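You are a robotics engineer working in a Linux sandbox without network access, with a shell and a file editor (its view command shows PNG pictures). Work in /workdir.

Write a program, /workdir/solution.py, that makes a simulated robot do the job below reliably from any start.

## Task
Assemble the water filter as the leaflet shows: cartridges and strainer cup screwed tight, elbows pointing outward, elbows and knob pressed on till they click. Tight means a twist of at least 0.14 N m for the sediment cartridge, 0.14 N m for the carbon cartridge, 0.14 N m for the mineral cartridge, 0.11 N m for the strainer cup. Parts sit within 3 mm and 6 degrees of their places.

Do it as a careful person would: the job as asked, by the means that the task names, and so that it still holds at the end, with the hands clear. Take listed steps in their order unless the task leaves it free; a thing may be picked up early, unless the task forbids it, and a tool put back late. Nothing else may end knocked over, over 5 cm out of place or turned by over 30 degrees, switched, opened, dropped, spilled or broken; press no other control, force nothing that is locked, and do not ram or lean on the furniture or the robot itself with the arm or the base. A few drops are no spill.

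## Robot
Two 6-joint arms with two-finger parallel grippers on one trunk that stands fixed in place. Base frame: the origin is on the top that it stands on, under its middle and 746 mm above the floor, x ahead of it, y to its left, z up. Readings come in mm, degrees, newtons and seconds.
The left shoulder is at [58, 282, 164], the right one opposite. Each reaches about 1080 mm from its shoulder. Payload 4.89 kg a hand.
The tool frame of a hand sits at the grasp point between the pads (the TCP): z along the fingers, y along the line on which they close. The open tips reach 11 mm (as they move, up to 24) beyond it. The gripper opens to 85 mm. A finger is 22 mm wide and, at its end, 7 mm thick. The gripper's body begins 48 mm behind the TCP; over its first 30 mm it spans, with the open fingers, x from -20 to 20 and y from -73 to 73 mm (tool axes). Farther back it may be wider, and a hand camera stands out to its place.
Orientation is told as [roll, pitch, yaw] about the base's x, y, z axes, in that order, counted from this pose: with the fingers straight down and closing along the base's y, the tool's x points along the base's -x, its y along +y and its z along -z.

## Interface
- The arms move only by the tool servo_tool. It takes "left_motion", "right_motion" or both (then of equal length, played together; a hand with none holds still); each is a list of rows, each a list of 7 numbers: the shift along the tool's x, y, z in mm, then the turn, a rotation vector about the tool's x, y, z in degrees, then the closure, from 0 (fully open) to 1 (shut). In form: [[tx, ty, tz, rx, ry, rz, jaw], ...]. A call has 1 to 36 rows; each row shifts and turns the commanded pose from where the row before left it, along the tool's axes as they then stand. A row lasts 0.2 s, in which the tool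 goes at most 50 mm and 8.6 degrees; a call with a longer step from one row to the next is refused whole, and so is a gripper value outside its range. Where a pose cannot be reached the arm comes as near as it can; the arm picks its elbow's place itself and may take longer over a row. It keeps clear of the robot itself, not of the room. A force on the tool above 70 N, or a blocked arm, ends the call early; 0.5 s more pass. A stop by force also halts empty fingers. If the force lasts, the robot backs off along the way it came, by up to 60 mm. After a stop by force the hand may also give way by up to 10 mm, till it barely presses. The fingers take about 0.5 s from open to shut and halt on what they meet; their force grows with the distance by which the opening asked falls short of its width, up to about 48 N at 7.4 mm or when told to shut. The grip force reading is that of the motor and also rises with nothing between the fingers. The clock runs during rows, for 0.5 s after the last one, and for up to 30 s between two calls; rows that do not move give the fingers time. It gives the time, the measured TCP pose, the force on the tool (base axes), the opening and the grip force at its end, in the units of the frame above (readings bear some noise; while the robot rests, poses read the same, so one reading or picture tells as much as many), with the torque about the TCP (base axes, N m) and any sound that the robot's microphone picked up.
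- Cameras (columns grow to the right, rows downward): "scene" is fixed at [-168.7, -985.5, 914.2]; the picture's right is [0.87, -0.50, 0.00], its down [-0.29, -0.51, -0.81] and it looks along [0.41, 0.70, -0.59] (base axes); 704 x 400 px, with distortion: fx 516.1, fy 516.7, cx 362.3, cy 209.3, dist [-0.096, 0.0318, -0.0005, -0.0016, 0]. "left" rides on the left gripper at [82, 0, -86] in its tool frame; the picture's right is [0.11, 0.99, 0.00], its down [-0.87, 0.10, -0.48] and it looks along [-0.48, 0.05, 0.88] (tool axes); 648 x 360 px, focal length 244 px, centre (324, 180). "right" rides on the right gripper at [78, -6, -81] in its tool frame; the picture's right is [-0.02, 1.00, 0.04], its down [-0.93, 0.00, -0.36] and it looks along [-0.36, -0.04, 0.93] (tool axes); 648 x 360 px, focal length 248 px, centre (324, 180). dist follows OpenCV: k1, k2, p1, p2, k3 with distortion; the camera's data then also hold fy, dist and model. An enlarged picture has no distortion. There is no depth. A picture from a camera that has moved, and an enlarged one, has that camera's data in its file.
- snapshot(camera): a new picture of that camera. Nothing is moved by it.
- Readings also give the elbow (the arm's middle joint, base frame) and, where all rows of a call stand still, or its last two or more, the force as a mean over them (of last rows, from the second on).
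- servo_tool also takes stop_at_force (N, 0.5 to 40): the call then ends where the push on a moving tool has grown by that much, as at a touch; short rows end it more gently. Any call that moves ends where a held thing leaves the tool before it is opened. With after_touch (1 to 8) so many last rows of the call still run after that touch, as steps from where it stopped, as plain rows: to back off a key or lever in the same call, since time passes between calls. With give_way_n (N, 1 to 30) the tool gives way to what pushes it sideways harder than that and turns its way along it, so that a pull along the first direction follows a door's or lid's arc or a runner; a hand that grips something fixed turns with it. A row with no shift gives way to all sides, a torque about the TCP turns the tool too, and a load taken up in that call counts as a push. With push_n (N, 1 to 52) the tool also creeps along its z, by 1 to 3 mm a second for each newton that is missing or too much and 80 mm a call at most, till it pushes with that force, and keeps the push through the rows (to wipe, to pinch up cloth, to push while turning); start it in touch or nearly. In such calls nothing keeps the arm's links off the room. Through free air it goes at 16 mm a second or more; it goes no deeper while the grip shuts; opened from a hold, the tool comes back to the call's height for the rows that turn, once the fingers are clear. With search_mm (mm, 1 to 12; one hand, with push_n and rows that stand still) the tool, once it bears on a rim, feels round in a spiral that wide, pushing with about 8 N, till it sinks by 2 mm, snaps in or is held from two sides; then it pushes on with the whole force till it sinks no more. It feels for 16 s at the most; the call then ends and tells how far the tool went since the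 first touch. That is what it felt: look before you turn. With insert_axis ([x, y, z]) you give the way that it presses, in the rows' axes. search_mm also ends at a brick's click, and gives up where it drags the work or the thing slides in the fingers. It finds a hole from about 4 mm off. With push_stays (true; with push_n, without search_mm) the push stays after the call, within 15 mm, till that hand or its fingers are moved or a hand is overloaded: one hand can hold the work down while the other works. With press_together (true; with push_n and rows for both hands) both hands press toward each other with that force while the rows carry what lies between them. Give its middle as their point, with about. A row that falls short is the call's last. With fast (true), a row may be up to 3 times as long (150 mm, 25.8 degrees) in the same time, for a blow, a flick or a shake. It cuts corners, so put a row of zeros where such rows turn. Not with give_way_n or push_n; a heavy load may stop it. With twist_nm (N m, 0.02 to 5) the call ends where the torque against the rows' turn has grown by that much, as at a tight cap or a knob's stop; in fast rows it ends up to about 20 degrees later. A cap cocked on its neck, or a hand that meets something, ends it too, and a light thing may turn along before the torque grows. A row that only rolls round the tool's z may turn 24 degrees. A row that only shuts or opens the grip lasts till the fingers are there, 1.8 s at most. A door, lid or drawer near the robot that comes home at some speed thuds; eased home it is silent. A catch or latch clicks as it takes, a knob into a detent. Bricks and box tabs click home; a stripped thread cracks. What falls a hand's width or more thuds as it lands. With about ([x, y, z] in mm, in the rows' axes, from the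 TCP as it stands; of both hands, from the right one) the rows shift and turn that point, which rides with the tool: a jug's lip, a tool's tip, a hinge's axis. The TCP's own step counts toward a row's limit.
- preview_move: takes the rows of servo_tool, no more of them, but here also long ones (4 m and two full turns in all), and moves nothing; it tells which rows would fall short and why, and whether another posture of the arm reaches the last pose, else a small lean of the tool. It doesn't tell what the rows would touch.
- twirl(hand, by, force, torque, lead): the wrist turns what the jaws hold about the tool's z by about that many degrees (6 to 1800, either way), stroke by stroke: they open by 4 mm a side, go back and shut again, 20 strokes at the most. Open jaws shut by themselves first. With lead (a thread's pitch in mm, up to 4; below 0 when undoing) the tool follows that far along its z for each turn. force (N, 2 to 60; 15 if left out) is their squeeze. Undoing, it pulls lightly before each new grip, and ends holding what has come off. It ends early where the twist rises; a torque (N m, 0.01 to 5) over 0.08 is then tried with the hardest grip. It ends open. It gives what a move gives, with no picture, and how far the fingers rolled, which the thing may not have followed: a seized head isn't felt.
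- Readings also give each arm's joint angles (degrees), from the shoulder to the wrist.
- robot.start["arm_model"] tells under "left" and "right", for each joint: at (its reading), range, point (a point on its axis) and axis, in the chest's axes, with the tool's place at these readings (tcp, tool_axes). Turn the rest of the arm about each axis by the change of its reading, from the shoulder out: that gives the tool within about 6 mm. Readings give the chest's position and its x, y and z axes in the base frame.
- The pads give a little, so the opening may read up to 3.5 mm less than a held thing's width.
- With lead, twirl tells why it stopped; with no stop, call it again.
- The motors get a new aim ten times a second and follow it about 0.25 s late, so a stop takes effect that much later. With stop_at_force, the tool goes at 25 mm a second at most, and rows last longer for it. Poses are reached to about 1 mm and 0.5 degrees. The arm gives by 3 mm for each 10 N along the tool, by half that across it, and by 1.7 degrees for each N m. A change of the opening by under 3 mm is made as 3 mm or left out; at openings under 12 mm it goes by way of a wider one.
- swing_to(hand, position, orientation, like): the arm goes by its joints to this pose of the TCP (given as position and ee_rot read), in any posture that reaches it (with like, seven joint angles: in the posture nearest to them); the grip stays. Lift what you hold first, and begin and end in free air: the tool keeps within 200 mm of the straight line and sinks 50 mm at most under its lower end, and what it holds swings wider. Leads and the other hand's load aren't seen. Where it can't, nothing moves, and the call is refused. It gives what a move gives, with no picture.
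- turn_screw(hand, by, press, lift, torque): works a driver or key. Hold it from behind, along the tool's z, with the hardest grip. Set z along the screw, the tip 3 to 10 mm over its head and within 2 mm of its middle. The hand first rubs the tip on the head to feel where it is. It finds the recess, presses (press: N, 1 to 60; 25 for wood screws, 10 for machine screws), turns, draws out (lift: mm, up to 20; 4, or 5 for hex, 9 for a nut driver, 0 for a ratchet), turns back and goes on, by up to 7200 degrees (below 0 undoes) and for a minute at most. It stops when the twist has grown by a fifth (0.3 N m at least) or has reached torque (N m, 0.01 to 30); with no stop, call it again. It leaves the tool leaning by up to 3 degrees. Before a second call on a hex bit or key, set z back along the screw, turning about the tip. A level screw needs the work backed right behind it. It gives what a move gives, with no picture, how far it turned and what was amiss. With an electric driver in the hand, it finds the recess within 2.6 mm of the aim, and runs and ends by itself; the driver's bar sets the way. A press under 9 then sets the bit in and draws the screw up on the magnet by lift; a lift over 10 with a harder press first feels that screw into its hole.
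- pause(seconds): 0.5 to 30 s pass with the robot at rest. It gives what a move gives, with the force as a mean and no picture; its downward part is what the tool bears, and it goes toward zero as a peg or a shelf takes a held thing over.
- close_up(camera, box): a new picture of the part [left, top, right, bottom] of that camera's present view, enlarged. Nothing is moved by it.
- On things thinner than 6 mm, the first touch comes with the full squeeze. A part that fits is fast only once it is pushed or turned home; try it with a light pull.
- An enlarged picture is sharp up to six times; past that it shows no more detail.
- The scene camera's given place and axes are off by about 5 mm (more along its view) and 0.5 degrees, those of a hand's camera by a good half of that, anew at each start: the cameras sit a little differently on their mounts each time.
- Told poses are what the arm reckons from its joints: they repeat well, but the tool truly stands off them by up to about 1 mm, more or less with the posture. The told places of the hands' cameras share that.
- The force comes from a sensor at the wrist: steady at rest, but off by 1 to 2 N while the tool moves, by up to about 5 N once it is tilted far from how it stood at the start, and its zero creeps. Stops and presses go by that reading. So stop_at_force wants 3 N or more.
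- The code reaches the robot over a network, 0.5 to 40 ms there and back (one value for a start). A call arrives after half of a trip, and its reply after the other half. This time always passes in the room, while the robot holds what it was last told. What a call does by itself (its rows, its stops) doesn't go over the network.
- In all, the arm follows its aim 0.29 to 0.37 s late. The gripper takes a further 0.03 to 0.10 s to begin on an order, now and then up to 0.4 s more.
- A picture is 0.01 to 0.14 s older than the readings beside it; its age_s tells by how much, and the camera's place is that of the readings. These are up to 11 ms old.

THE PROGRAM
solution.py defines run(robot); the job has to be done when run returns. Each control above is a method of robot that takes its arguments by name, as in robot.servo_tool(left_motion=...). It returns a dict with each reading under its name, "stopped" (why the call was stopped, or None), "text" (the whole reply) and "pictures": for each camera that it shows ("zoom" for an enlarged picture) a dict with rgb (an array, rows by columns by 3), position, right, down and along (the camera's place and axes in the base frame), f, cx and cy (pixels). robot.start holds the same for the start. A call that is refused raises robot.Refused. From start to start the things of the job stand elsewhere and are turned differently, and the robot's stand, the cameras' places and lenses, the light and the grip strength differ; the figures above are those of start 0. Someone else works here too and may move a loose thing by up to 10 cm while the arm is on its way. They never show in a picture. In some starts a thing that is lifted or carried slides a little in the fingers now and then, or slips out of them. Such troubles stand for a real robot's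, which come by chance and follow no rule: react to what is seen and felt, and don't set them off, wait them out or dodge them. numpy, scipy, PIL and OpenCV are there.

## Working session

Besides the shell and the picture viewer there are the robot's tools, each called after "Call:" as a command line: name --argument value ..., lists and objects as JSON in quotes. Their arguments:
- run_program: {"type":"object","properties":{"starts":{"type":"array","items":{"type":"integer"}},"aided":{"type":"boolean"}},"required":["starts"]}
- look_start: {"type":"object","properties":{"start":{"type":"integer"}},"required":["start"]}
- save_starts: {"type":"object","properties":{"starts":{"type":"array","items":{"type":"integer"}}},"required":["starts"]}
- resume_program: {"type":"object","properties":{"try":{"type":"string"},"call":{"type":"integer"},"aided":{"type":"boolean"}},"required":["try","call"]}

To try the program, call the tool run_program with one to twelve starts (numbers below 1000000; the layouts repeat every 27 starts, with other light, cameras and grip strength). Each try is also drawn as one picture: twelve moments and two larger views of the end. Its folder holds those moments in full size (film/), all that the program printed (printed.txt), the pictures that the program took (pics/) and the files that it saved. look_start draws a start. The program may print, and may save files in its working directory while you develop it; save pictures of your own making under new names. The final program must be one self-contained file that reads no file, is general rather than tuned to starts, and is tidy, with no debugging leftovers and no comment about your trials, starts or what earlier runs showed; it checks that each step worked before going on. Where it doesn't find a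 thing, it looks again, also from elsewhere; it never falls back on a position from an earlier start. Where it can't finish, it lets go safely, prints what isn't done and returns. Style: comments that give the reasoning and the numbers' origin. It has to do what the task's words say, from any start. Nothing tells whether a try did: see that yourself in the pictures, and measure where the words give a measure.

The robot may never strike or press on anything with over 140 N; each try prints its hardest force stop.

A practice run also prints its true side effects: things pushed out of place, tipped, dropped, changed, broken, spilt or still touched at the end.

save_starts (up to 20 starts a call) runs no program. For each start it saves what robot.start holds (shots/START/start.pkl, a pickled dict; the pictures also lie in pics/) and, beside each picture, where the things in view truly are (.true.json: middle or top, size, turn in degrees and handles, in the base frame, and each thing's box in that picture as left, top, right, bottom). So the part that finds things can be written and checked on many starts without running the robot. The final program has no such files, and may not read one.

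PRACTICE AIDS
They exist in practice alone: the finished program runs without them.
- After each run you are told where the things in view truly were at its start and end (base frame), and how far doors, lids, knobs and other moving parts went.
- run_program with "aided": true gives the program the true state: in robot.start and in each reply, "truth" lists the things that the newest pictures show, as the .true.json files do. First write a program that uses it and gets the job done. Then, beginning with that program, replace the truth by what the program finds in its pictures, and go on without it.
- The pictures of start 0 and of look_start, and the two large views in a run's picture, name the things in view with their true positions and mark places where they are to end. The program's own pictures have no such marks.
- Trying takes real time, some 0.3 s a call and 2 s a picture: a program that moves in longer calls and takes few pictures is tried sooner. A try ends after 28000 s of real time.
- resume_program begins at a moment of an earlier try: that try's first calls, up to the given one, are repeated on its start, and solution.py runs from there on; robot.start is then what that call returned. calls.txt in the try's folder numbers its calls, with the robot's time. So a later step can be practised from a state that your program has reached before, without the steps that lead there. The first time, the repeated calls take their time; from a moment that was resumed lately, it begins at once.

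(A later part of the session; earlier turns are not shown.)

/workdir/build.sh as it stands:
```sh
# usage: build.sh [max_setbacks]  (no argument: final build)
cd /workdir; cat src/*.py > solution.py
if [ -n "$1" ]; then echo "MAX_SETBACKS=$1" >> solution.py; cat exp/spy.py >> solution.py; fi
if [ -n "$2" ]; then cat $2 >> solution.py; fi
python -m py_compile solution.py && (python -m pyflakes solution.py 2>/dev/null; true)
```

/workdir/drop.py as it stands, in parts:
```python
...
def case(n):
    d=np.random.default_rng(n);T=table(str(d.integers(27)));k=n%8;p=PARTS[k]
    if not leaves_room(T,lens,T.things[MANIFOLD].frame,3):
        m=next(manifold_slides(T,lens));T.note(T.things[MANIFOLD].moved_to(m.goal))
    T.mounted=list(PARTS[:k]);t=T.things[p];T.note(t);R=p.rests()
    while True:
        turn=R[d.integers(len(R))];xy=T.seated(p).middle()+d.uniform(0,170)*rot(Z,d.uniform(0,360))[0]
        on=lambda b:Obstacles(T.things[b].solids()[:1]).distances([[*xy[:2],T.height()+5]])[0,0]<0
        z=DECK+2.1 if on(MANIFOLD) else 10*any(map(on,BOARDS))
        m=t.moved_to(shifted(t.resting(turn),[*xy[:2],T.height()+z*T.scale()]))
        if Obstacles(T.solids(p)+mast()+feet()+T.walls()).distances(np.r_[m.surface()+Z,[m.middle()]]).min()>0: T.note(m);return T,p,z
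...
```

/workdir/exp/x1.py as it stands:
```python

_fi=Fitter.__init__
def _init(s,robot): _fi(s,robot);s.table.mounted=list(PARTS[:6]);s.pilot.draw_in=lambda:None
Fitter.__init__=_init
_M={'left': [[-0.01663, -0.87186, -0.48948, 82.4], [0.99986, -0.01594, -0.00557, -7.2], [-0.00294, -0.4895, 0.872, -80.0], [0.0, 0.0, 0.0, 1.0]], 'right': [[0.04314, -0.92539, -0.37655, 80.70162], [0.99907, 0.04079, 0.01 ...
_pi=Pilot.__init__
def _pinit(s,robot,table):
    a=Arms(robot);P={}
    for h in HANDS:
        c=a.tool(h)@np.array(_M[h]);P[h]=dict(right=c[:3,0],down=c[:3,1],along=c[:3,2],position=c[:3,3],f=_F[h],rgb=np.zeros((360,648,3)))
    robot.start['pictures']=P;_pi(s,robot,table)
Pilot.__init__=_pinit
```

```bash
cd /workdir && export OMP_NUM_THREADS=1 OPENBLAS_NUM_THREADS=1 && sh build.sh 3 exp/x1.py && sed 's/R=p.rests()/R=[r for r in p.rests() if r[2,2]<-.99]/' drop.py > drop2.py && (timeout 400 python drop2.py $(seq 5 8 100) > /tmp/f1.txt 2>&1 & timeout 400 python drop2.py $(seq 6 8 100) > /tmp/f2.txt 2>&1; wait); cat /tmp/f1.txt /tmp/f2.txt
```

```text
5 [209 154] z0 re:LlR35sLTraceback (most recent call last):
  File "/workdir/drop2.py", line 24, in <module>
    F.advance(p,0)
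    ~~~~~~~~~^^^^^
  File "/tmp/sol_10934.py", line 2230, in advance
    Handling(self.lookout, move).perform()
    ~~~~~~~~~~~~~~~~~~~~~~~~~~~~~~~~~~~~^^
  File "/workdir/fake.py", line 38, in perform
    try: _p(s)
         ~~^^^
  File "/tmp/sol_10934.py", line 1983, in perform
    {"mount": self.mount, "put": self.put, "slide": self.slide}[self.move.kind](thing)
    ~~~~~~~~~~~~~~~~~~~~~~~~~~~~~~~~~~~~~~~~~~~~~~~~~~~~~~~~~~~~~~~~~~~~~~~~~~~^^^^^^^
  File "/tmp/sol_10934.py", line 2008, in mount
    self.offer()
    ~~~~~~~~~~^^
  File "/tmp/sol_10934.py", line 2104, in offer
    self.held = self.lookout.inspect_hold(self.hand, self.held, twist=0.5)
                ~~~~~~~~~~~~~~~~~~~~~~~~~^^^^^^^^^^^^^^^^^^^^^^^^^^^^^^^^^
TypeError: <lambda>() got an unexpected keyword argument 'twist'
6 [ 304 -137] z0 bl:LlLsLTraceback (most recent call last):
  File "/workdir/drop2.py", line 24, in <module>
    F.advance(p,0)
    ~~~~~~~~~^^^^^
  File "/tmp/sol_10933.py", line 2230, in advance
    Handling(self.lookout, move).perform()
    ~~~~~~~~~~~~~~~~~~~~~~~~~~~~~~~~~~~~^^
  File "/workdir/fake.py", line 38, in perform
    try: _p(s)
         ~~^^^
  File "/tmp/sol_10933.py", line 1983, in perform
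    {"mount": self.mount, "put": self.put, "slide": self.slide}[self.move.kind](thing)
    ~~~~~~~~~~~~~~~~~~~~~~~~~~~~~~~~~~~~~~~~~~~~~~~~~~~~~~~~~~~~~~~~~~~~~~~~~~~^^^^^^^
  File "/tmp/sol_10933.py", line 2008, in mount
    self.offer()
    ~~~~~~~~~~^^
  File "/tmp/sol_10933.py", line 2104, in offer
    self.held = self.lookout.inspect_hold(self.hand, self.held, twist=0.5)
                ~~~~~~~~~~~~~~~~~~~~~~~~~^^^^^^^^^^^^^^^^^^^^^^^^^^^^^^^^^
TypeError: <lambda>() got an unexpected keyword argument 'twist'
```

Call:
resume_program --try "032_start293" --call 862 --aided true

```text
start 293: the program ran to its end; ended at 1725 s after 181 calls; force stops 0; side effects: none; picture: runs/035_start293/film.png
truly, at the start (base frame, mm): filter manifold middle [289.0, 56.0, 16.0], turned 154.0 degrees; mesh strainer middle [444.0, -153.0, 8.0], turned 127.0 degrees; sediment cartridge middle [248.0, 277.0, 52.0], turned 76.0 degrees; carbon cartridge middle [413.0, 305.0, 15.0], turned 20.0 degrees; mineral cartridge middle [134.0, 250.0, 19.0], turned -109.0 degrees; strainer cup middle [271.0, -155.0, 16.0], turned 168.0 degrees; red elbow middle [211.0, -119.0, 4.0], turned 86.0 degrees; blue elbow middle [428.0, -243.0, 2.0], turned -120.0 degrees; flow knob middle [278.0, -191.0, 13.0], turned -135.0 degrees; water filter leaflet middle [571.0, 66.0, 125.0], turned -84.0 degrees; cartridge board middle [263.0, 299.0, 1.0], turned -83.0 degrees; fittings board middle [309.0, -197.0, 1.0], turned -86.0 degrees
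truly, at the end (base frame, mm): filter manifold middle [287.0, 56.0, 16.0], turned 154.0 degrees; mesh strainer middle [334.0, 76.0, 39.0], turned 162.0 degrees; sediment cartridge middle [342.0, 0.0, 78.0], turned 95.0 degrees; carbon cartridge middle [276.0, 33.0, 78.0], turned 83.0 degrees; mineral cartridge middle [209.0, 65.0, 78.0], turned 102.0 degrees; strainer cup middle [334.0, 76.0, 44.0], turned -9.0 degrees; red elbow middle [393.0, 48.0, 45.0], turned 155.0 degrees; blue elbow middle [196.0, 109.0, 34.0], turned 153.0 degrees; cartridge board middle [263.0, 299.0, 1.0], turned -83.0 degrees; water filter leaflet middle [571.0, 66.0, 125.0], turned -84.0 degrees; fittings board middle [303.0, -197.0, 1.0], turned -89.0 degrees
CRASH ~~~^^^^^^^^^^^^^^^^^^^^^^^^^^^^^^^^^
  File "solution.py", line 2282, in g
    if after: after(r,*a,**k)
              ~~~~~^^^^^^^^^^
TypeError: <lambda>() got an unexpected keyword argument 'twist'
```

```bash
cd /workdir && ls && cat build.sh && ls src && wc -l src/* && grep -n "inspect_hold" exp/spy.py fake.py
```

```text
__pycache__
build.sh
dev.py
dims.py
drop.py
drop2.py
dv.py
ed.py
exp
fake.py
grid.py
lg.sh
mem.sh
mkres.py
mktables.py
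mont.py
old
ov.sh
pics
qstat.py
runs
short.sh
shots
sm.sh
solution.py
sq.py
src
start0
t1.py
t10.py
t11.py
t12.py
t13.py
t14.py
t15.py
t16.py
t17.py
t18.py
t19.py
t2.py
t20.py
t21.py
t22.py
t23.py
t24.py
t25.py
t26.py
t27.py
t28.py
t29.py
t3.py
t30.py
t31.py
t32.py
t4.py
t5.py
t6.py
t7.py
t8.py
t9.py
tab.py
tables
top.py
tri.py
vw.py
why.py
# usage: build.sh [max_setbacks]  (no argument: final build)
cd /workdir; cat src/*.py > solution.py
if [ -n "$1" ]; then echo "MAX_SETBACKS=$1" >> solution.py; cat exp/spy.py >> solution.py; fi
if [ -n "$2" ]; then cat $2 >> solution.py; fi
python -m py_compile solution.py && (python -m pyflakes solution.py 2>/dev/null; true)
00_head.py
10_geom.py
15_solids.py
20_shapes.py
25_kit.py
30_kin.py
35_room.py
40_view.py
45_table.py
50_plan.py
60_arms.py
65_pilot.py
70_look.py
80_handle.py
90_job.py
    12 src/00_head.py
    82 src/10_geom.py
    87 src/15_solids.py
   121 src/20_shapes.py
   129 src/25_kit.py
   118 src/30_kin.py
   139 src/35_room.py
   295 src/40_view.py
   165 src/45_table.py
   377 src/50_plan.py
   112 src/60_arms.py
    85 src/65_pilot.py
   230 src/70_look.py
   236 src/80_handle.py
    73 src/90_job.py
  2261 total
exp/spy.py:61:wrap(Lookout,'inspect_hold',after=lambda r,s,h,held:say('  hold',err(r.moved_to(s.pilot.tool(h)@r.frame)),'d'+V(r.frame[:3,3]-held.frame[:3,3])+V(turn_vector(r.frame[:3,:3]@held.frame[:3,:3].T)),Q()))
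fake.py:26:Survey.carry_out=survey;Lookout.inspect=lambda s,h,sh:s.table.things[sh];Lookout.inspect_hold=lambda s,h,held:held;Lookout.inspect_seat=lambda s,h,p:s.table.seated(p)
```

```bash
cd /workdir && sed -i "s/after=lambda r,s,h,held:say('  hold'/after=lambda r,s,h,held,*a,**k:say('  hold'/" exp/spy.py && sed -i "s/Lookout.inspect_hold=lambda s,h,held:held/Lookout.inspect_hold=lambda s,h,held,*a,**k:held/" fake.py && sed -n 1,80p exp/spy.py && cat exp/x1.py | head -40
```

```text
# ---- dev logging ----
import time,pickle,traceback,builtins
np.set_printoptions(precision=1,suppress=True,linewidth=200)
_log=open('log.txt','w');_G=dict(truth={},clock=0,n=0,pics=0,views=[],setbacks=0,t0=time.time())
def say(*a): builtins.print(*a,file=_log);_log.flush()
def print(*a):
    say('!!',_G['clock'],'#%d'%_G['n'],*a)
    if str(a[0]).startswith('Setback'):
        _G['setbacks']+=1
        if _G['setbacks']>=MAX_SETBACKS: raise KeyboardInterrupt
    else: builtins.print(*a)
def V(x): return '['+' '.join('%.1f'%v for v in x)+']'
def wrap(cls,name,before=None,after=None):
    f=getattr(cls,name)
    def g(*a,**k):
        if before: before(*a,**k)
        r=f(*a,**k)
        if after: after(r,*a,**k)
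        return r
    setattr(cls,name,g)
_STD=('clock','left_','right_','chest','left j','right j','head pan')
def _call(r,s,control,**k):
    _G['n']+=1;_G['clock']=r.get('clock',_G['clock'])
    if r.get('pictures'): _G['truth'].update({t['name']:t for t in r.get('truth') or []})
    if control=='close_up':
        _G['pics']+=1;_G.setdefault('tiles',[]).append(dict({a:b for a,b in r['pictures']['zoom'].items() if a!='rgb'},i=_G['pics']-1))
    elif control=='preview_move':
        if 'fall short' in r['text']: say('    PREVIEW',r['text'][:200])
    else:
        h='left' if 'left_motion' in k else 'right';o={a:b for a,b in k.items() if 'motion' not in a}
        say('    #%d %.0f %s n%d'%(_G['n'],r['clock'],h[0],len(k.get(h+'_motion',[]))),*['%s=%s'%(a[:4],b) for a,b in o.items()],V(r[h+'_position']),V(r[h+'_ee_rot']),'F'+V(r[h+'_contact_force']),'Mz%.2f'%r[h+'_torque'][2],'w%.1f/%.0f'%(r[h+'_gripper_width'],r[h+'_grip_force']),(r['stopped'] or '').replace('the force on the tool changed by as much as was asked','F').split('; the c')[0].split('hand)')[-1][:130],*[l[:150] for l in r['text'].split('\n') if l and not l.startswith(_STD) and l!=r['stopped'] and 'mean' not in l])
wrap(Arms,'call',after=_call)
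def _photo(v,s,hand,points,grain):
    tag=[f.name for f in traceback.extract_stack() if f.name not in('g','<listcomp>','_photo','confirm','tour')][-1]
    _G['views'].append(dict(tag=tag,hand=hand,n=_G['n'],tiles=_G.pop('tiles'),tool=v.tool.copy(),mount=v.camera.mount.copy(),cast=v.camera.cast,blockers=[vars(b) for b in v.blockers],truth=dict(_G['truth']),table={k.name:(t.frame,t.scale) for k,t in s.table.things.items()},mounted=[p.name for p in s.table.mounted],part=_G.get('part'),fits=[]))
wrap(Pilot,'photograph',after=_photo)
def err(t):
    n={'manifold':'filter manifold','leaflet':'water filter leaflet'}.get(t.shape.name,t.shape.name);u=_G['truth'].get(n)
    s='%s %s lean%.1f'%(t.shape.name[:4],V(t.middle()),t.lean())
    if not u: return s+(' yaw%.1f s%.3f'%(heading(t.frame[:3,0]),t.scale) if t.shape not in PARTS else '')
    if t.shape in PARTS: return s+' ERR%s %.1f'%(V(t.middle()+(t.frame[:3,0]*5.4*t.scale if t.shape.spout is not None else 0)-u['centre']),t.lean()-u['tilt'])
    return s+' ERR%s yaw%.1f s%.3f/%.3f'%(V(t.at((0,96*(t.shape is LEAFLET),0))-[*u['centre'][:2],u['foot_top_z'][0]]),wrapped(heading(t.frame[:3,0])-u['yaw']),t.scale,u['size'][0]/264)
_bf=best_fit
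def best_fit(guesses,*a,**k):
    guesses=list(guesses);r=_bf(guesses,*a,**k);_G['q']=r.quality;_G.setdefault('qs',[]).append('%.2f'%r.quality)
    _G['views'][-1]['fits'].append((r.thing.shape.name,guesses[0].frame,r.thing.frame,r.thing.scale,r.quality));return r
def Q(): return 'q'+','.join(_G.pop('qs',[]))+' v%d'%(len(_G['views'])-1)
def _sight(tag):
    def f(r,s,*a):
        _G['qs']=['%.2f'%r.quality];q=Q()
        if r.quality>GLIMPSED or tag=='close': say('  '+tag,err(r.thing),'w%.0f'%r.weight,q)
    return f
wrap(Table,'sight',after=_sight('search'));wrap(Table,'sight_board',after=_sight('search'));wrap(Table,'sight_closely',after=_sight('close'))
wrap(Survey,'carry_out',after=lambda r,s:[say('  MISSING',p.name) for p in(*PARTS,*BOARDS) if p not in s.table.things])
for _n in('find_manifold','calibrate'): wrap(Lookout,_n,after=lambda r,s,*a,_n=_n:say('  '+_n,err(s.table.things[MANIFOLD]),Q()))
wrap(Lookout,'find_leaflet',after=lambda r,s,*a:say('  leaflet',err(s.table.things[LEAFLET]) if LEAFLET in s.table.things else 'MISSING',Q()))
wrap(Survey,'carry_out',before=lambda s:say('SURVEY',_G['clock'],'#%d'%_G['n'],Q()))
wrap(Lookout,'inspect',after=lambda r,s,*a:say('  inspect',err(r),Q()))
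wrap(Lookout,'inspect_hold',after=lambda r,s,h,held,*a,**k:say('  hold',err(r.moved_to(s.pilot.tool(h)@r.frame)),'d'+V(r.frame[:3,3]-held.frame[:3,3])+V(turn_vector(r.frame[:3,:3]@held.frame[:3,:3].T)),Q()))
wrap(Lookout,'inspect_seat',after=lambda r,s,*a:say('  seat',err(r),'misfit'+V(s.table.misfit(r)),Q()))
def _perf(s):
    g,m=s.grip,s.move;t=s.table.things[s.part];_G['part']=s.part.name
    say('MOVE %.0f #%d'%(_G['clock'],_G['n']),s.part.name,m.hand,m.swivel,'mount' if m.kind=='mount' else m.kind+' %s lean %.0f'%(V(m.goal[:3,3]),angle_between(m.goal[:3,2],Z)),'slant %.0f>%.0f w%.1f/%.1f'%(angle_between(g.tool(t.frame)[:3,2],-Z),angle_between(g.tool(m.goal)[:3,2],-Z),g.width,g.opening))
wrap(Handling,'perform',before=_perf)
for _n in('offer','sink'): wrap(Handling,_n,after=lambda r,s,_n=_n:say('  %s above %.1f'%(_n,s.above_seat())))
wrap(Handling,'stroke_poses',after=lambda r,*a:say('  arc',3*len(r[0])-3))
_run=run
def run(robot):
    try: _run(robot)
    except KeyboardInterrupt: pass
    except BaseException: say(traceback.format_exc());builtins.print('CRASH',traceback.format_exc()[-200:])
    say('END',_G['clock'],'real',round(time.time()-_G['t0']),'setbacks',_G['setbacks']);pickle.dump(_G['views'],open('views.pkl','wb'))
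def _dump(s):
    T=s.table;_G.setdefault('tabs',[]).append(dict(n=_G['n'],things={k.name:(t.frame,t.scale) for k,t in T.things.items()},mounted=[p.name for p in T.mounted],lens=s.pilot.lenses,part=s.part.name))
    pickle.dump(_G['tabs'],open('tabs.pkl','wb'))
wrap(Handling,'perform',before=_dump)
wrap(Planner,'has_route',after=lambda r,s,m:r or say('  NOROUTE',m.kind,m.hand,m.swivel))
_tr=Pilot.travel

_fi=Fitter.__init__
def _init(s,robot): _fi(s,robot);s.table.mounted=list(PARTS[:6]);s.pilot.draw_in=lambda:None
Fitter.__init__=_init
_M={'left': [[-0.01663, -0.87186, -0.48948, 82.4], [0.99986, -0.01594, -0.00557, -7.2], [-0.00294, -0.4895, 0.872, -80.0], [0.0, 0.0, 0.0, 1.0]], 'right': [[0.04314, -0.92539, -0.37655, 80.70162], [0.99907, 0.04079, 0.01421, 1.00576], [0.00221, -0.37681, 0.92629, -83.99837], [0.0, 0.0, 0.0, 1.0]]};_F={'left': 230.6, 'right': 228.7}
_pi=Pilot.__init__
def _pinit(s,robot,table):
    a=Arms(robot);P={}
    for h in HANDS:
        c=a.tool(h)@np.array(_M[h]);P[h]=dict(right=c[:3,0],down=c[:3,1],along=c[:3,2],position=c[:3,3],f=_F[h],rgb=np.zeros((360,648,3)))
    robot.start['pictures']=P;_pi(s,robot,table)
Pilot.__init__=_pinit
```

```bash
cd /workdir && cat src/00_head.py src/70_look.py src/80_handle.py src/90_job.py
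```

```text
"""Assembles the water filter in the order of its leaflet."""
import collections
import contextlib
import functools
import itertools
import math
import re
import time

import cv2
import numpy as np
from scipy.spatial.transform import Rotation


# ---------------------------------------------------------------------------
# Looking
# ---------------------------------------------------------------------------

WORK_AREA = np.array([(60, -260), (560, 340)])  # between the arms; the manifold is looked for here
# Stations: the camera's place from the thing looked at, and the hand's yaw; for the left hand.
OVER_WORK_AREA = [((-20, 0, 450), 0), ((60, 90, 430), 60)]
BEFORE_LEAFLET = [((-230, 0, 360), 0), ((-180, 140, 400), -20)]
ROUND_MANIFOLD = [((0, 0, 300), -90), ((0, 150, 300), -20), ((-110, 0, 300), 10),
                  ((60, 0, 330), 90)]
# These keep to the inner side: an arm that swings outward sweeps its shoulder over unseen parts.
ROUND_AREA = [((40, -220, 420), 80), ((170, 10, 420), 80), ((10, -20, 450), 80)]
ROUND_PART = [((-120, 20, 320), 0), ((50, -120, 320), 80), ((60, 120, 320), 80), ((0, 0, 340), 80),
              ((-70, -100, 320), 40), ((-60, 120, 320), -20), ((130, 0, 320), 80)]


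def around(thing, margin):
    """Points that a picture has to take in, to show the thing with a margin."""
    edges = thing.at(thing.shape.edges[::3, :3])
    return (edges[:, None] + margin * np.r_[spokes(4), [Z, -Z]]).reshape(-1, 3)


def plainness(part):
    """Colourless and small parts are looked for last, when fewer places are left for them."""
    return HUES.keys().isdisjoint(part.paints), -len(part.edges)


class Lookout:
    """Keeps the table up to date with the hands' cameras. The scene camera is of little use: it is
    far off, and often an arm stands in its way."""

    def __init__(self, pilot):
        self.pilot, self.table, self.calibrated = pilot, pilot.table, set()
        self.dice = np.random.default_rng(0)

    def tour(self, hand, target, stations, points, grain):
        """Views of the points, from each of the stations that the hand can reach."""
        self.pilot.make_way_for(hand)
        for eye, yaw in stations:
            if self.pilot.aim(hand, target + MIRROR[hand] @ eye, target, SIDE[hand] * yaw):
                yield self.pilot.photograph(hand, points, grain)

    def find_manifold(self):
        """At first the table is taken to lie about level with the robot's foot, and the kit to be
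        some percent small or large. Once height and scale are measured, they are kept."""
        known = self.table.things.get(MANIFOLD)
        height, scales = (self.table.height(), [known.scale]) if known else (-5, [0.95, 1.04])
        spots = lattice(*(np.arange(low + 70, high - 70, 7) for low, high in WORK_AREA.T), [height])
        turns = [rot(Z, yaw) for yaw in range(0, 360, 4)]
        middle, corners = np.r_[WORK_AREA.mean(axis=0), 0], lattice(*WORK_AREA.T, [0])
        for hand in HANDS:
            for view in self.tour(hand, middle, OVER_WORK_AREA, corners, 1.2):
                guesses = [known] if known else []
                for model in (Thing(MANIFOLD, pose(), scale) for scale in scales):
                    guesses += candidates(model, turns, spots, [view], 7, 5)
                freedom = (5, 5, 0, 0, 0, 3, 0 if known else 0.03)
                sighting = best_fit(guesses, [view], freedom, COARSE)
                if sighting.quality > (SEEN if self.table.mounted else 0.3):  # parts hide its edges
                    self.table.note(sighting.thing)
                    return
        raise Setback("the manifold is not to be seen")

    def find_leaflet(self, hand):
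        """It faces the robot from the back of the table, and tells where the wall is."""
        region = np.r_[lattice([400], [-330, 430], [0]), lattice([600], [-330, 430], [270])]
        views = list(self.tour(hand, np.array([520, 40, 60]), BEFORE_LEAFLET, region, 1.3))
        spots = lattice(np.arange(330, 651, 10), np.arange(-260, 361, 10), [self.table.height()])
        turns = [rot(Z, yaw) for yaw in range(-120, -59, 2)]
        if views:
            guesses = candidates(Thing(LEAFLET, pose(), 1), turns, spots, views, 10, 12)
            sighting = best_fit(guesses, views, FLAT, COARSE)
            if sighting.quality > GLIMPSED:
                self.table.note(sighting.thing)

    def calibrate(self, hand):
        """The camera sits about 3 mm and 0.3 degrees off its told place, too much for the fits of
        this kit. Seen from several sides, the manifold shows where it truly sits."""
        base, stations = self.table.things[MANIFOLD], ROUND_MANIFOLD + ROUND_AREA
        views = list(self.tour(hand, base.frame[:3, 3], stations, around(base, 12), 0.55))
        if len(views) < 3:
            raise Setback("the manifold can't be seen from enough sides")
        reaches = (5, 5, 4, 4, 3, 3, 2, 2, 1.5, 1, 1, 0.7, 0.5, 0.5)
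        base = fit(base, views, (5, 5, 5, 0, 0, 3, 0.03), reaches, remount=True)
        self.pilot.cameras[hand].cast = colour_cast(base, views)
        self.table.note(base)
        self.calibrated.add(hand)

    def hand_for(self, y):
        """The hand on this side of the manifold, ready to measure."""
        hand = "left" if y > self.table.things[MANIFOLD].frame[1, 3] else "right"
        if hand not in self.calibrated:
            self.calibrate(hand)
        if LEAFLET not in self.table.things:
            self.find_leaflet(hand)
        return hand

    def scan(self, x, y):
        """An area round this point, and views of it from three sides. The viewpoints differ a
        little from one time to the next, so that a bad glint or shadow does not come back."""
        middle = np.r_[self.dice.uniform(-15, 15, 2) + (x, y), 0]
        area = middle[:2] + np.array([(-290, -230), (270, 230)])
        views = self.tour(self.hand_for(y), middle, ROUND_AREA, lattice(*area.T, [0]), 0.65)
        return area, list(views)

    def examine(self, glimpse):
        """From afar, a disc or a board's edge can pass for a part; in three close-ups it can't."""
        thing, middle = glimpse.thing, glimpse.thing.middle()
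        hand, others = self.hand_for(middle[1]), Obstacles(self.table.solids(thing.shape))
        stations = [(eye, yaw) for eye, yaw in ROUND_PART + ROUND_AREA
                    if not others.hide(middle[None], middle + MIRROR[hand] @ eye)[0]]
        tour = self.tour(hand, middle, stations, around(thing, 12), 0.2 + thing.shape.spacing / 20)
        views = list(itertools.islice(tour, 3))
        return self.table.sight_closely(thing, views) if views else glimpse

    def confirm(self, hand, guesses, freedom, grain, reaches=FINE):
        """A thing as a close-up shows it, near where it is thought to be."""
        shape = guesses[0].shape
        view = self.pilot.photograph(hand, around(guesses[0], 12), grain)
        sighting = best_fit(guesses, [view], freedom, reaches, self.table.solids(shape),
                            retries=4, painted=False)
        if sighting.quality < SEEN:
            raise Setback(f"the {shape.name} is not where it was thought to be")
        return sighting.thing

    def inspect(self, hand, shape):
        """A last look at a thing. One view can't tell its distance, so it keeps its height."""
        freedom, grain = (FLAT, 0.37) if shape is MANIFOLD else ((4, 4, 0.1, 2, 2, 8, 0), 0.25)
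        self.table.note(self.confirm(hand, [self.table.things[shape]], freedom, grain))
        return self.table.things[shape]

    def inspect_seat(self, hand, part):
        """How a part sits on the manifold. Its port centres it, so one view tells its height."""
        freedom = (0.1, 0.1, 3, 1, 1, 8, 0)
        return self.confirm(hand, self.table.on_port(part), freedom, 0.25, FINE[2:])

    def inspect_hold(self, hand, held, twist=3.0):
        """How a part truly lies in the fingers, told in the tool's frame. The pads centre it along
        y and keep it from turning much except about y. That it has slid down between them is
        believed only if it fits clearly better, since that way runs nearly along the view."""
        tool = self.pilot.tool(hand)
        view = self.pilot.photograph(hand, around(held.moved_to(tool @ held.frame), 8), 0.2)
        view.tool, view.blockers = pose(), [solid.placed(inverse(tool)) for solid in view.blockers]
        steady = best_fit([held], [view], (2, 0.5, 0.3, 1.5, 4, twist, 0), retries=4, painted=False)
        downward = unit(tool[2, :3] * [-1, 0, -1])
        guesses = [held.moved_to(shifted(held.frame, way * downward)) for way in range(2, 24, 3)]
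        slid = best_fit(guesses, [view], (2, 0.5, 1.5, 1.5, 6, 3, 0), retries=8, painted=False)
        sighting = slid if slid.quality > 1.3 * steady.quality else steady
        if sighting.quality < GLIMPSED:
            raise Setback(f"the {held.shape.name} is not held as it should be")
        return sighting.thing


class Survey:
    """Finds all loose things afresh."""

    def __init__(self, lookout):
        self.lookout, self.table, self.loose = lookout, lookout.table, lookout.table.loose()
        self.last = dict(self.table.things)
        self.found = {}  # by shape: the best thing so far, and its quality
        self.examined = collections.defaultdict(list)
        self.lost = []

    def carry_out(self):
        self.table.surveyed = False
        self.lookout.find_manifold()
        for middles in itertools.takewhile(lambda _: any(self.in_doubt(self.loose)), self.rounds()):
            scans = [scan for scan in itertools.starmap(self.lookout.scan, middles) if scan[1]]
            for shape in self.in_doubt([*self.loose, *BOARDS]):
                self.table.things.pop(shape, None)
            # All glimpses are noted first, so that the arms know what to keep clear of.
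            glimpses = {part: self.glimpse(part, scans)
                        for part in sorted(self.in_doubt(self.loose), key=plainness)}
            for part in self.in_doubt(self.loose):
                self.settle(part, itertools.islice(self.close_looks(glimpses[part], scans), 4))
            for board in self.in_doubt(BOARDS):
                sightings = [self.table.sight_board(board, *scan) for scan in scans]
                self.settle(board, sorted(sightings, key=lambda sighting: sighting.weight)[-1:])
        self.table.surveyed = True

    def in_doubt(self, shapes):
        return (shape for shape in shapes if self.found.get(shape, (None, 0))[1] < SURELY_SEEN)

    def rounds(self):
        """Where to scan: beside the manifold; then where a part was last, and farther out. A part
        that is still lost may rest in some odd way, so in the end even poor matches get a look."""
        y = self.table.things[MANIFOLD].frame[1, 3]
        yield [(300, y + 225), (300, y - 225)]
        for part in filter(self.last.get, self.in_doubt(self.loose)):
            yield [np.clip(self.last[part].middle()[:2], (280, -520), (400, 520))]
        yield [(360, y + 90), (360, y - 90)]
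        yield [(380, 520), (380, -520)]
        self.lost = [part for part in self.loose if part not in self.found]
        if self.lost:
            yield [(330, y + 200), (330, y - 200)]

    def glimpse(self, part, scans):
        """The likeliest place of the part in the scans that has not been examined yet, if any."""
        glimpses = [self.table.sight(part, *scan, self.examined[part]) for scan in scans]
        best = max(glimpses, key=lambda sighting: sighting.weight, default=None)
        if best is None or (best.quality < GLIMPSED and part not in self.lost):
            return None
        self.table.note(best.thing)
        return best

    def close_looks(self, glimpse, scans):
        """Examines one place after another, unless the part lies as before and isn't up next."""
        while glimpse:
            part, middle = glimpse.thing.shape, glimpse.thing.middle()
            self.examined[part].append(glimpse.thing)
            before = self.last.get(part)
            if before and part is not self.loose[0] and math.dist(before.middle(), middle) < 4:
                glimpse.thing, glimpse.quality = before, SURELY_SEEN
                yield glimpse
            else:
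                yield self.lookout.examine(glimpse)
            glimpse = self.glimpse(part, scans)

    def settle(self, shape, sightings):
        """Notes the first sure sighting, or else the best so far that is to be believed."""
        thing, quality = self.found.get(shape, (None, SEEN))
        for sighting in sightings:
            if sighting.quality > quality:
                thing, quality = self.found[shape] = sighting.thing, sighting.quality
            if quality >= SURELY_SEEN:
                break
        self.table.things.pop(shape, None)
        if thing:
            self.table.note(thing)


# ---------------------------------------------------------------------------
# Handling a part
# ---------------------------------------------------------------------------

PRESS = 54.0  # N; push fits take up to 45, and the robot stops at 70
DRAG = 25.0  # N; the bare manifold slides under about half of this
HOLD_DOWN = 12.0  # N; makes a thread catch, and keeps the loose manifold from turning along
SNUG, TIGHT = 0.1, 0.3  # N m; a free thread takes 0.03, and the task asks for at most 0.14


class Handling:
    """Carries out one move, from reaching for the part to being clear of it again."""

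    def __init__(self, lookout, move):
        self.lookout, self.pilot, self.table = lookout, lookout.pilot, lookout.table
        self.move, self.part, self.hand, self.grip = move, move.thing.shape, move.hand, move.grip
        self.held = None  # the part in the tool's frame
        self.earlier_clicks = self.pilot.clicks

    def perform(self):
        pilot, hand, grip = self.pilot, self.hand, self.grip
        pilot.make_way_for(hand, self.move.swivel)
        pilot.jaws(hand, grip.opening)
        pilot.travel(hand, grip.tool(self.table.things[self.part].frame, HOVER))
        thing = self.lookout.inspect(hand, self.part)
        # If it lies otherwise than was planned for, the move is planned anew.
        is_near = len(straight(pilot.tool(hand), grip.tool(thing.frame, HOVER), 8, 8)) == 2
        if is_near and grip.fits_in(pilot.room(hand, self.part, -4), thing.frame, gap=0):
            {"mount": self.mount, "put": self.put, "slide": self.slide}[self.move.kind](thing)

    def put(self, thing):
        with self.holding(thing), self.lifted(thing):
            self.carry_over(self.move.goal, LIFT)
            self.held = self.lookout.inspect_hold(self.hand, self.held)
            self.lower(self.move.goal, 20)
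            self.table.note(thing.moved_to(self.move.goal))

    def slide(self, thing):
        """The arm gives under the friction, so a second stroke makes up for what is left."""
        with self.holding(thing):
            for _ in range(2):
                self.pilot.line(self.hand, self.move.goal @ inverse(self.held.frame), step=2,
                                turn=1, stop_at_force=DRAG if self.part is MANIFOLD else BUMP)
        self.table.note(thing.moved_to(self.move.goal))
        self.table.surveyed = False

    def mount(self, thing):
        table, part = self.table, self.part
        if part.fastening == "screwed" or not table.is_on_port(thing):
            with self.holding(thing):
                self.grip = self.grip.narrowed()
                if not table.is_on_port(thing):
                    with self.lifted(thing):
                        self.offer()
                        self.sink()
                if part.fastening == "screwed":
                    self.screw()
        self.look_at_seat()
        if part.fastening == "pressed" and table.is_on_port(table.things[part]):
            self.press()
            self.look_at_seat()
        _, above, angle = table.misfit(table.things[part])
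        # The task's limits, less the error of measuring. A click tells the height more surely.
        is_home = self.has_clicked() if part.fastening == "pressed" else above < 2
        if not is_home or angle > 5:
            raise Setback(f"the {part.name} sits {above:.1f} mm high and {angle:.0f} degrees off")
        table.mounted.append(part)

    def has_clicked(self):
        if self.pilot.clicks > self.earlier_clicks:
            self.table.clicked.add(self.part)
        return self.part in self.table.clicked

    def look_at_seat(self):
        self.lookout.inspect(self.hand, MANIFOLD)
        self.table.note(self.lookout.inspect_seat(self.hand, self.part))

    def where(self):
        """The held part, in the base frame."""
        return self.held.moved_to(self.pilot.tool(self.hand) @ self.held.frame)

    def above_seat(self):
        return self.table.misfit(self.where())[1]

    def is_holding(self):
        """The pads give, so the opening may read up to 3.5 mm less than the width."""
        return -5 < self.pilot.opening(self.hand) - self.grip.width < 2.5

    def squeeze(self):
        """The thin mesh is spared the full force of the jaws."""
        reply = self.pilot.jaws(self.hand, self.grip.width - 3 if self.part is MESH else 0)
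        if reply["stopped"] or not self.is_holding():
            raise Setback(f"the fingers missed the {self.part.name}")

    @contextlib.contextmanager
    def holding(self, thing):
        """Takes hold of the thing; whatever happens then, lets go of it and backs away."""
        pilot, hand, grip = self.pilot, self.hand, self.grip
        try:
            pilot.expect_free(pilot.line(hand, grip.tool(thing.frame, HOVER - 10)))
            pilot.expect_free(pilot.line(hand, grip.tool(thing.frame), step=4, stop_at_force=BUMP))
            self.squeeze()
            hold = inverse(pilot.tool(hand)) @ thing.frame
            hold[1, 3] = grip.hold[1, 3]
            self.held = thing.moved_to(hold)
            yield
        finally:
            pilot.jaws(hand, self.grip.opening)
            pilot.shift(hand, -HOVER * pilot.tool(hand)[:3, 2], step=12)

    @contextlib.contextmanager
    def lifted(self, thing):
        """Lifts the held part. After a setback it is put back, rather than let go in the air."""
        self.pilot.expect_free(self.pilot.shift(self.hand, LIFT * Z, step=5, stop_at_force=BUMP))
        try:
            self.check_hold()
            yield
        except Setback:
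            if self.is_holding():
                self.pilot.shift(self.hand, LIFT * Z, step=8)
                self.carry_over(thing.frame, LIFT)
                self.lower(thing.frame, 20)
            raise

    def carry_over(self, frame, height):
        tool = shifted(frame @ inverse(self.held.frame), height * Z)
        self.pilot.travel(self.hand, tool, self.held)
        self.check_hold()

    def check_hold(self):
        if not self.is_holding():
            raise Setback(f"the {self.part.name} slipped out")

    def lower(self, frame, from_height):
        self.touch_down(frame @ inverse(self.held.frame), from_height)

    def touch_down(self, tool, from_height):
        """Goes to that height above this pose of the tool, then slowly on till it touches."""
        pilot, above = self.pilot, shifted(tool, from_height * Z)
        pilot.expect_free(pilot.line(self.hand, above, step=5, stop_at_force=BUMP))
        pilot.shift(self.hand, -(from_height + 3) * Z, step=1.5, stop_at_force=TOUCH)

    def offer(self):
        """Sets the part on its port. Seen from the same place, part and port share most errors."""
        on_manifold = inverse(self.table.things[MANIFOLD].frame) @ self.move.goal
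        if self.part is CUP:
            self.check_mesh()
        self.carry_over(self.move.goal, 45)
        # The pad that hides the end of a spout also keeps it from twisting by much.
        self.held = self.lookout.inspect_hold(self.hand, self.held, twist=0.5)
        self.table.things[self.part] = self.where()
        goal = self.lookout.inspect(self.hand, MANIFOLD).frame @ on_manifold
        self.pilot.line(self.hand, shifted(goal @ inverse(self.held.frame), 40 * Z))
        self.lower(goal, 17)

    def check_mesh(self):
        """The mesh is loose till the cup covers it, so someone may have taken it out. It shows from
        under the cup while that is still 100 mm up."""
        self.carry_over(self.move.goal, 100)
        self.table.things[CUP] = self.where()
        self.lookout.inspect(self.hand, MANIFOLD)
        self.table.mounted.remove(MESH)
        self.lookout.inspect_seat(self.hand, MESH)
        self.table.mounted.append(MESH)

    def sink(self):
        """A light push lets the chamfers guide the part in; failing that, it feels for the bore."""
        pilot, hand, entry = self.pilot, self.hand, self.part.entry * self.table.scale()
        if self.above_seat() > entry:
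            pilot.follow(hand, [pilot.tool(hand)], still=10, push_n=BUMP)
        if self.above_seat() > entry:
            reply = pilot.follow(hand, [pilot.tool(hand)], push_n=BUMP, search_mm=4)
            if self.above_seat() > entry + 2 * ("held from" in reply["text"]):
                raise Setback(f"the {self.part.name} does not go onto its port")

    def press(self):
        """The part would slide between the pads, so the shut fingertips press on its top."""
        pilot, hand = self.pilot, self.hand
        viewpoint, top = pilot.tool(hand), self.table.things[self.part].at(self.part.height() * Z)
        pilot.jaws(hand, 0)
        free_force = pilot.force(hand)[2]
        self.touch_down(pose(viewpoint[:3, :3], top + tip_reach(0) * Z), 6)
        for _ in range(14):
            missing = PRESS - (pilot.force(hand)[2] - free_force)
            if missing < 0 or pilot.clicks > self.earlier_clicks:
                break
            pilot.shift(hand, -min(2.5, 1 + missing / STIFFNESS) * Z)
        pilot.shift(hand, LIFT * Z, step=8)
        pilot.line(hand, viewpoint)
        pilot.jaws(hand, self.grip.opening)
        if not self.has_clicked():
            raise Setback(f"the {self.part.name} does not click")

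    def stroke_poses(self):
        """The tool's poses, 3 degrees apart, through the arc in which it can turn the part; and
        how many come before the present one. Their height suits the part all down the thread."""
        seat, room = self.table.seated(self.part), self.pilot.room(self.hand, self.part)
        grasped = self.where().at(self.part.grip_heights[0] * Z)
        upright = self.grip.tool(pose(seat.frame[:3, :3], [*grasped[:2], seat.frame[2, 3] + 3]))
        yaw = heading(self.pilot.tool(self.hand)[:3, 0]) - heading(upright[:3, 0])

        def is_free(tool):
            return all(room.gap_at(shifted(tool, up * Z), self.grip.width + more) > LEAST_GAP
                       for up in (-3, 4) for more in (0, 7))

        back, on = (list(itertools.takewhile(is_free, (
            turned(upright, rot(Z, yaw + way * angle), grasped) for angle in range(3, 300, 3))))
            for way in (1, -1))
        return [*reversed(back), turned(upright, rot(Z, yaw), grasped), *on], len(back)

    def screw(self):
        """Strokes run quickly till the twist rises, as the seal is met; then slowly, since the arm
        stops late and the thread's end is hard."""
        pilot, hand = self.pilot, self.hand
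        arc, first = self.stroke_poses()
        axis, turned_by, is_snug = self.where().at(self.part.grip_heights[0] * Z), 0, False
        while turned_by < 1500:  # the threads have about 2.2 turns, and may take one to catch
            start, angle = pilot.tool(hand), 3 * (len(arc) - 1 - first)
            steps = spaced(0, min(angle, 36), 1) if is_snug else spaced(0, angle, 8)
            free_torque = pilot.torque(hand)[2]
            reply = pilot.follow(hand, [turned(start, rot(-Z, step), axis) for step in steps],
                                 still=0, push_n=HOLD_DOWN, twist_nm=TIGHT if is_snug else SNUG)
            # Weak jaws may slip round the part a little short of the twist that would stop them.
            if is_snug and (reply["stopped"] or pilot.torque(hand)[2] - free_torque > 0.8 * TIGHT):
                return
            is_snug |= bool(reply["stopped"])
            turned_by += max(steps[-1], 15)
            pilot.jaws(hand, self.grip.width + 7)
            roll = pilot.joints(hand)[5]
            reached = np.argmin([abs(joints_for(hand, tool)[5] - roll) for tool in arc])
            first = np.clip(len(arc) - 13, 0, reached) if is_snug else 0
            pilot.follow(hand, [pilot.tool(hand), *arc[reached:first:-2], arc[first]])
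            self.squeeze()
        raise Setback(f"the {self.part.name} does not get tight")


# ---------------------------------------------------------------------------
# The job
# ---------------------------------------------------------------------------

MOVES_PER_PART = 20  # a part takes three or four at most; the rest is for setbacks


class Fitter:
    """Mounts the parts one by one. After any setback it finds out afresh how things stand."""

    def __init__(self, robot):
        self.table = Table()
        self.pilot = Pilot(robot, self.table)
        self.lookout = Lookout(self.pilot)

    def get_clear(self):
        for hand in HANDS:
            rise = CRUISE + 10 - self.pilot.tool(hand)[2, 3]
            if rise > 0:
                self.pilot.shift(hand, rise * Z)

    def moves(self, part):
        table, lenses = self.table, self.pilot.lenses
        if not table.mounted and not leaves_room(table, lenses, table.things[MANIFOLD].frame, 3):
            yield from manifold_slides(table, lenses)
        yield from Planner(table, lenses, part).moves()

    def advance(self, part, choices):
        """Makes the next move for this part, drawn from so many of the best ones."""
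        if not self.table.surveyed:
            self.get_clear()
            Survey(self.lookout).carry_out()
        if part not in self.table.things:
            raise Setback(f"the {part.name} is not to be seen")
        moves = self.moves(part)
        favourites = list(itertools.islice(moves, choices))
        self.lookout.dice.shuffle(favourites)
        for move in itertools.islice(itertools.chain(favourites, moves), 30):
            with contextlib.suppress(NoWay):
                Handling(self.lookout, move).perform()
                return
        raise Setback(f"no hand gets at the {part.name}")

    def assemble(self):
        self.pilot.draw_in()
        moves, setbacks, choices = collections.Counter(), collections.Counter(), 1
        while self.table.loose() and max(moves.values(), default=0) < MOVES_PER_PART:
            part = self.table.loose()[0]
            try:
                self.advance(part, choices)
                choices = 1
            except Setback as setback:
                print(f"Setback: {setback}.")
                # One setback may be chance; if they repeat, the same move shouldn't be made again.
                choices = 1 + 3 * setbacks[part]
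                setbacks[part] += 1
                self.table.surveyed = False
            moves[part] += part not in self.table.mounted
        self.get_clear()
        for hand in HANDS:
            self.pilot.make_way_for(hand)


def run(robot):
    fitter = Fitter(robot)
    try:
        fitter.assemble()
    except Setback as setback:
        print(f"The arms stay where they are: {setback}.")
    missing = ", ".join(part.name for part in fitter.table.loose())
    print(f"Not done: {missing}." if missing else "The filter is assembled.")
```

```bash
cd /workdir && sh build.sh 3 exp/x1.py && tail -3 solution.py | cut -c1-100
```

```text
        c=a.tool(h)@np.array(_M[h]);P[h]=dict(right=c[:3,0],down=c[:3,1],along=c[:3,2],position=c[:3
    robot.start['pictures']=P;_pi(s,robot,table)
Pilot.__init__=_pinit
```

Call:
resume_program --try "032_start293" --call 862 --aided true

```text
start 293: the program ran to its end; ended at 1884 s after 333 calls; force stops 0; side effects: none; picture: runs/036_start293/film.png
truly, at the start (base frame, mm): filter manifold middle [289.0, 56.0, 16.0], turned 154.0 degrees; mesh strainer middle [444.0, -153.0, 8.0], turned 127.0 degrees; sediment cartridge middle [248.0, 277.0, 52.0], turned 76.0 degrees; carbon cartridge middle [413.0, 305.0, 15.0], turned 20.0 degrees; mineral cartridge middle [134.0, 250.0, 19.0], turned -109.0 degrees; strainer cup middle [271.0, -155.0, 16.0], turned 168.0 degrees; red elbow middle [211.0, -119.0, 4.0], turned 86.0 degrees; blue elbow middle [428.0, -243.0, 2.0], turned -120.0 degrees; flow knob middle [278.0, -191.0, 13.0], turned -135.0 degrees; water filter leaflet middle [571.0, 66.0, 125.0], turned -84.0 degrees; cartridge board middle [263.0, 299.0, 1.0], turned -83.0 degrees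; fittings board middle [309.0, -197.0, 1.0], turned -86.0 degrees
truly, at the end (base frame, mm): filter manifold middle [287.0, 56.0, 16.0], turned 154.0 degrees; mesh strainer middle [334.0, 76.0, 39.0], turned 162.0 degrees; sediment cartridge middle [342.0, 0.0, 78.0], turned 95.0 degrees; carbon cartridge middle [276.0, 33.0, 78.0], turned 83.0 degrees; mineral cartridge middle [209.0, 65.0, 78.0], turned 102.0 degrees; strainer cup middle [334.0, 76.0, 44.0], turned -9.0 degrees; red elbow middle [393.0, 48.0, 45.0], turned 155.0 degrees; blue elbow middle [215.0, 134.0, 45.0], turned 154.0 degrees; flow knob middle [274.0, 105.0, 39.0], turned -101.0 degrees
The filter is assembled.
```

```bash
cd /workdir && sh build.sh && awk 'length>100' solution.py | wc -l; grep -n -i -E "truth|pickle|trial|open\(" solution.py; rm -rf old/src_v9; cp -r src old/src_v9; cp solution.py old/solution_v9.py; wc solution.py
```

```text
0
1124:        def is_open(places):
1130:        known = [thing for thing in self.on_port(part) if is_open(thing.middle())]
1131:        return self.best_among(part, part.rests(), spots[is_open(spots)], views, known)
  2261  13700 115379 solution.py
```

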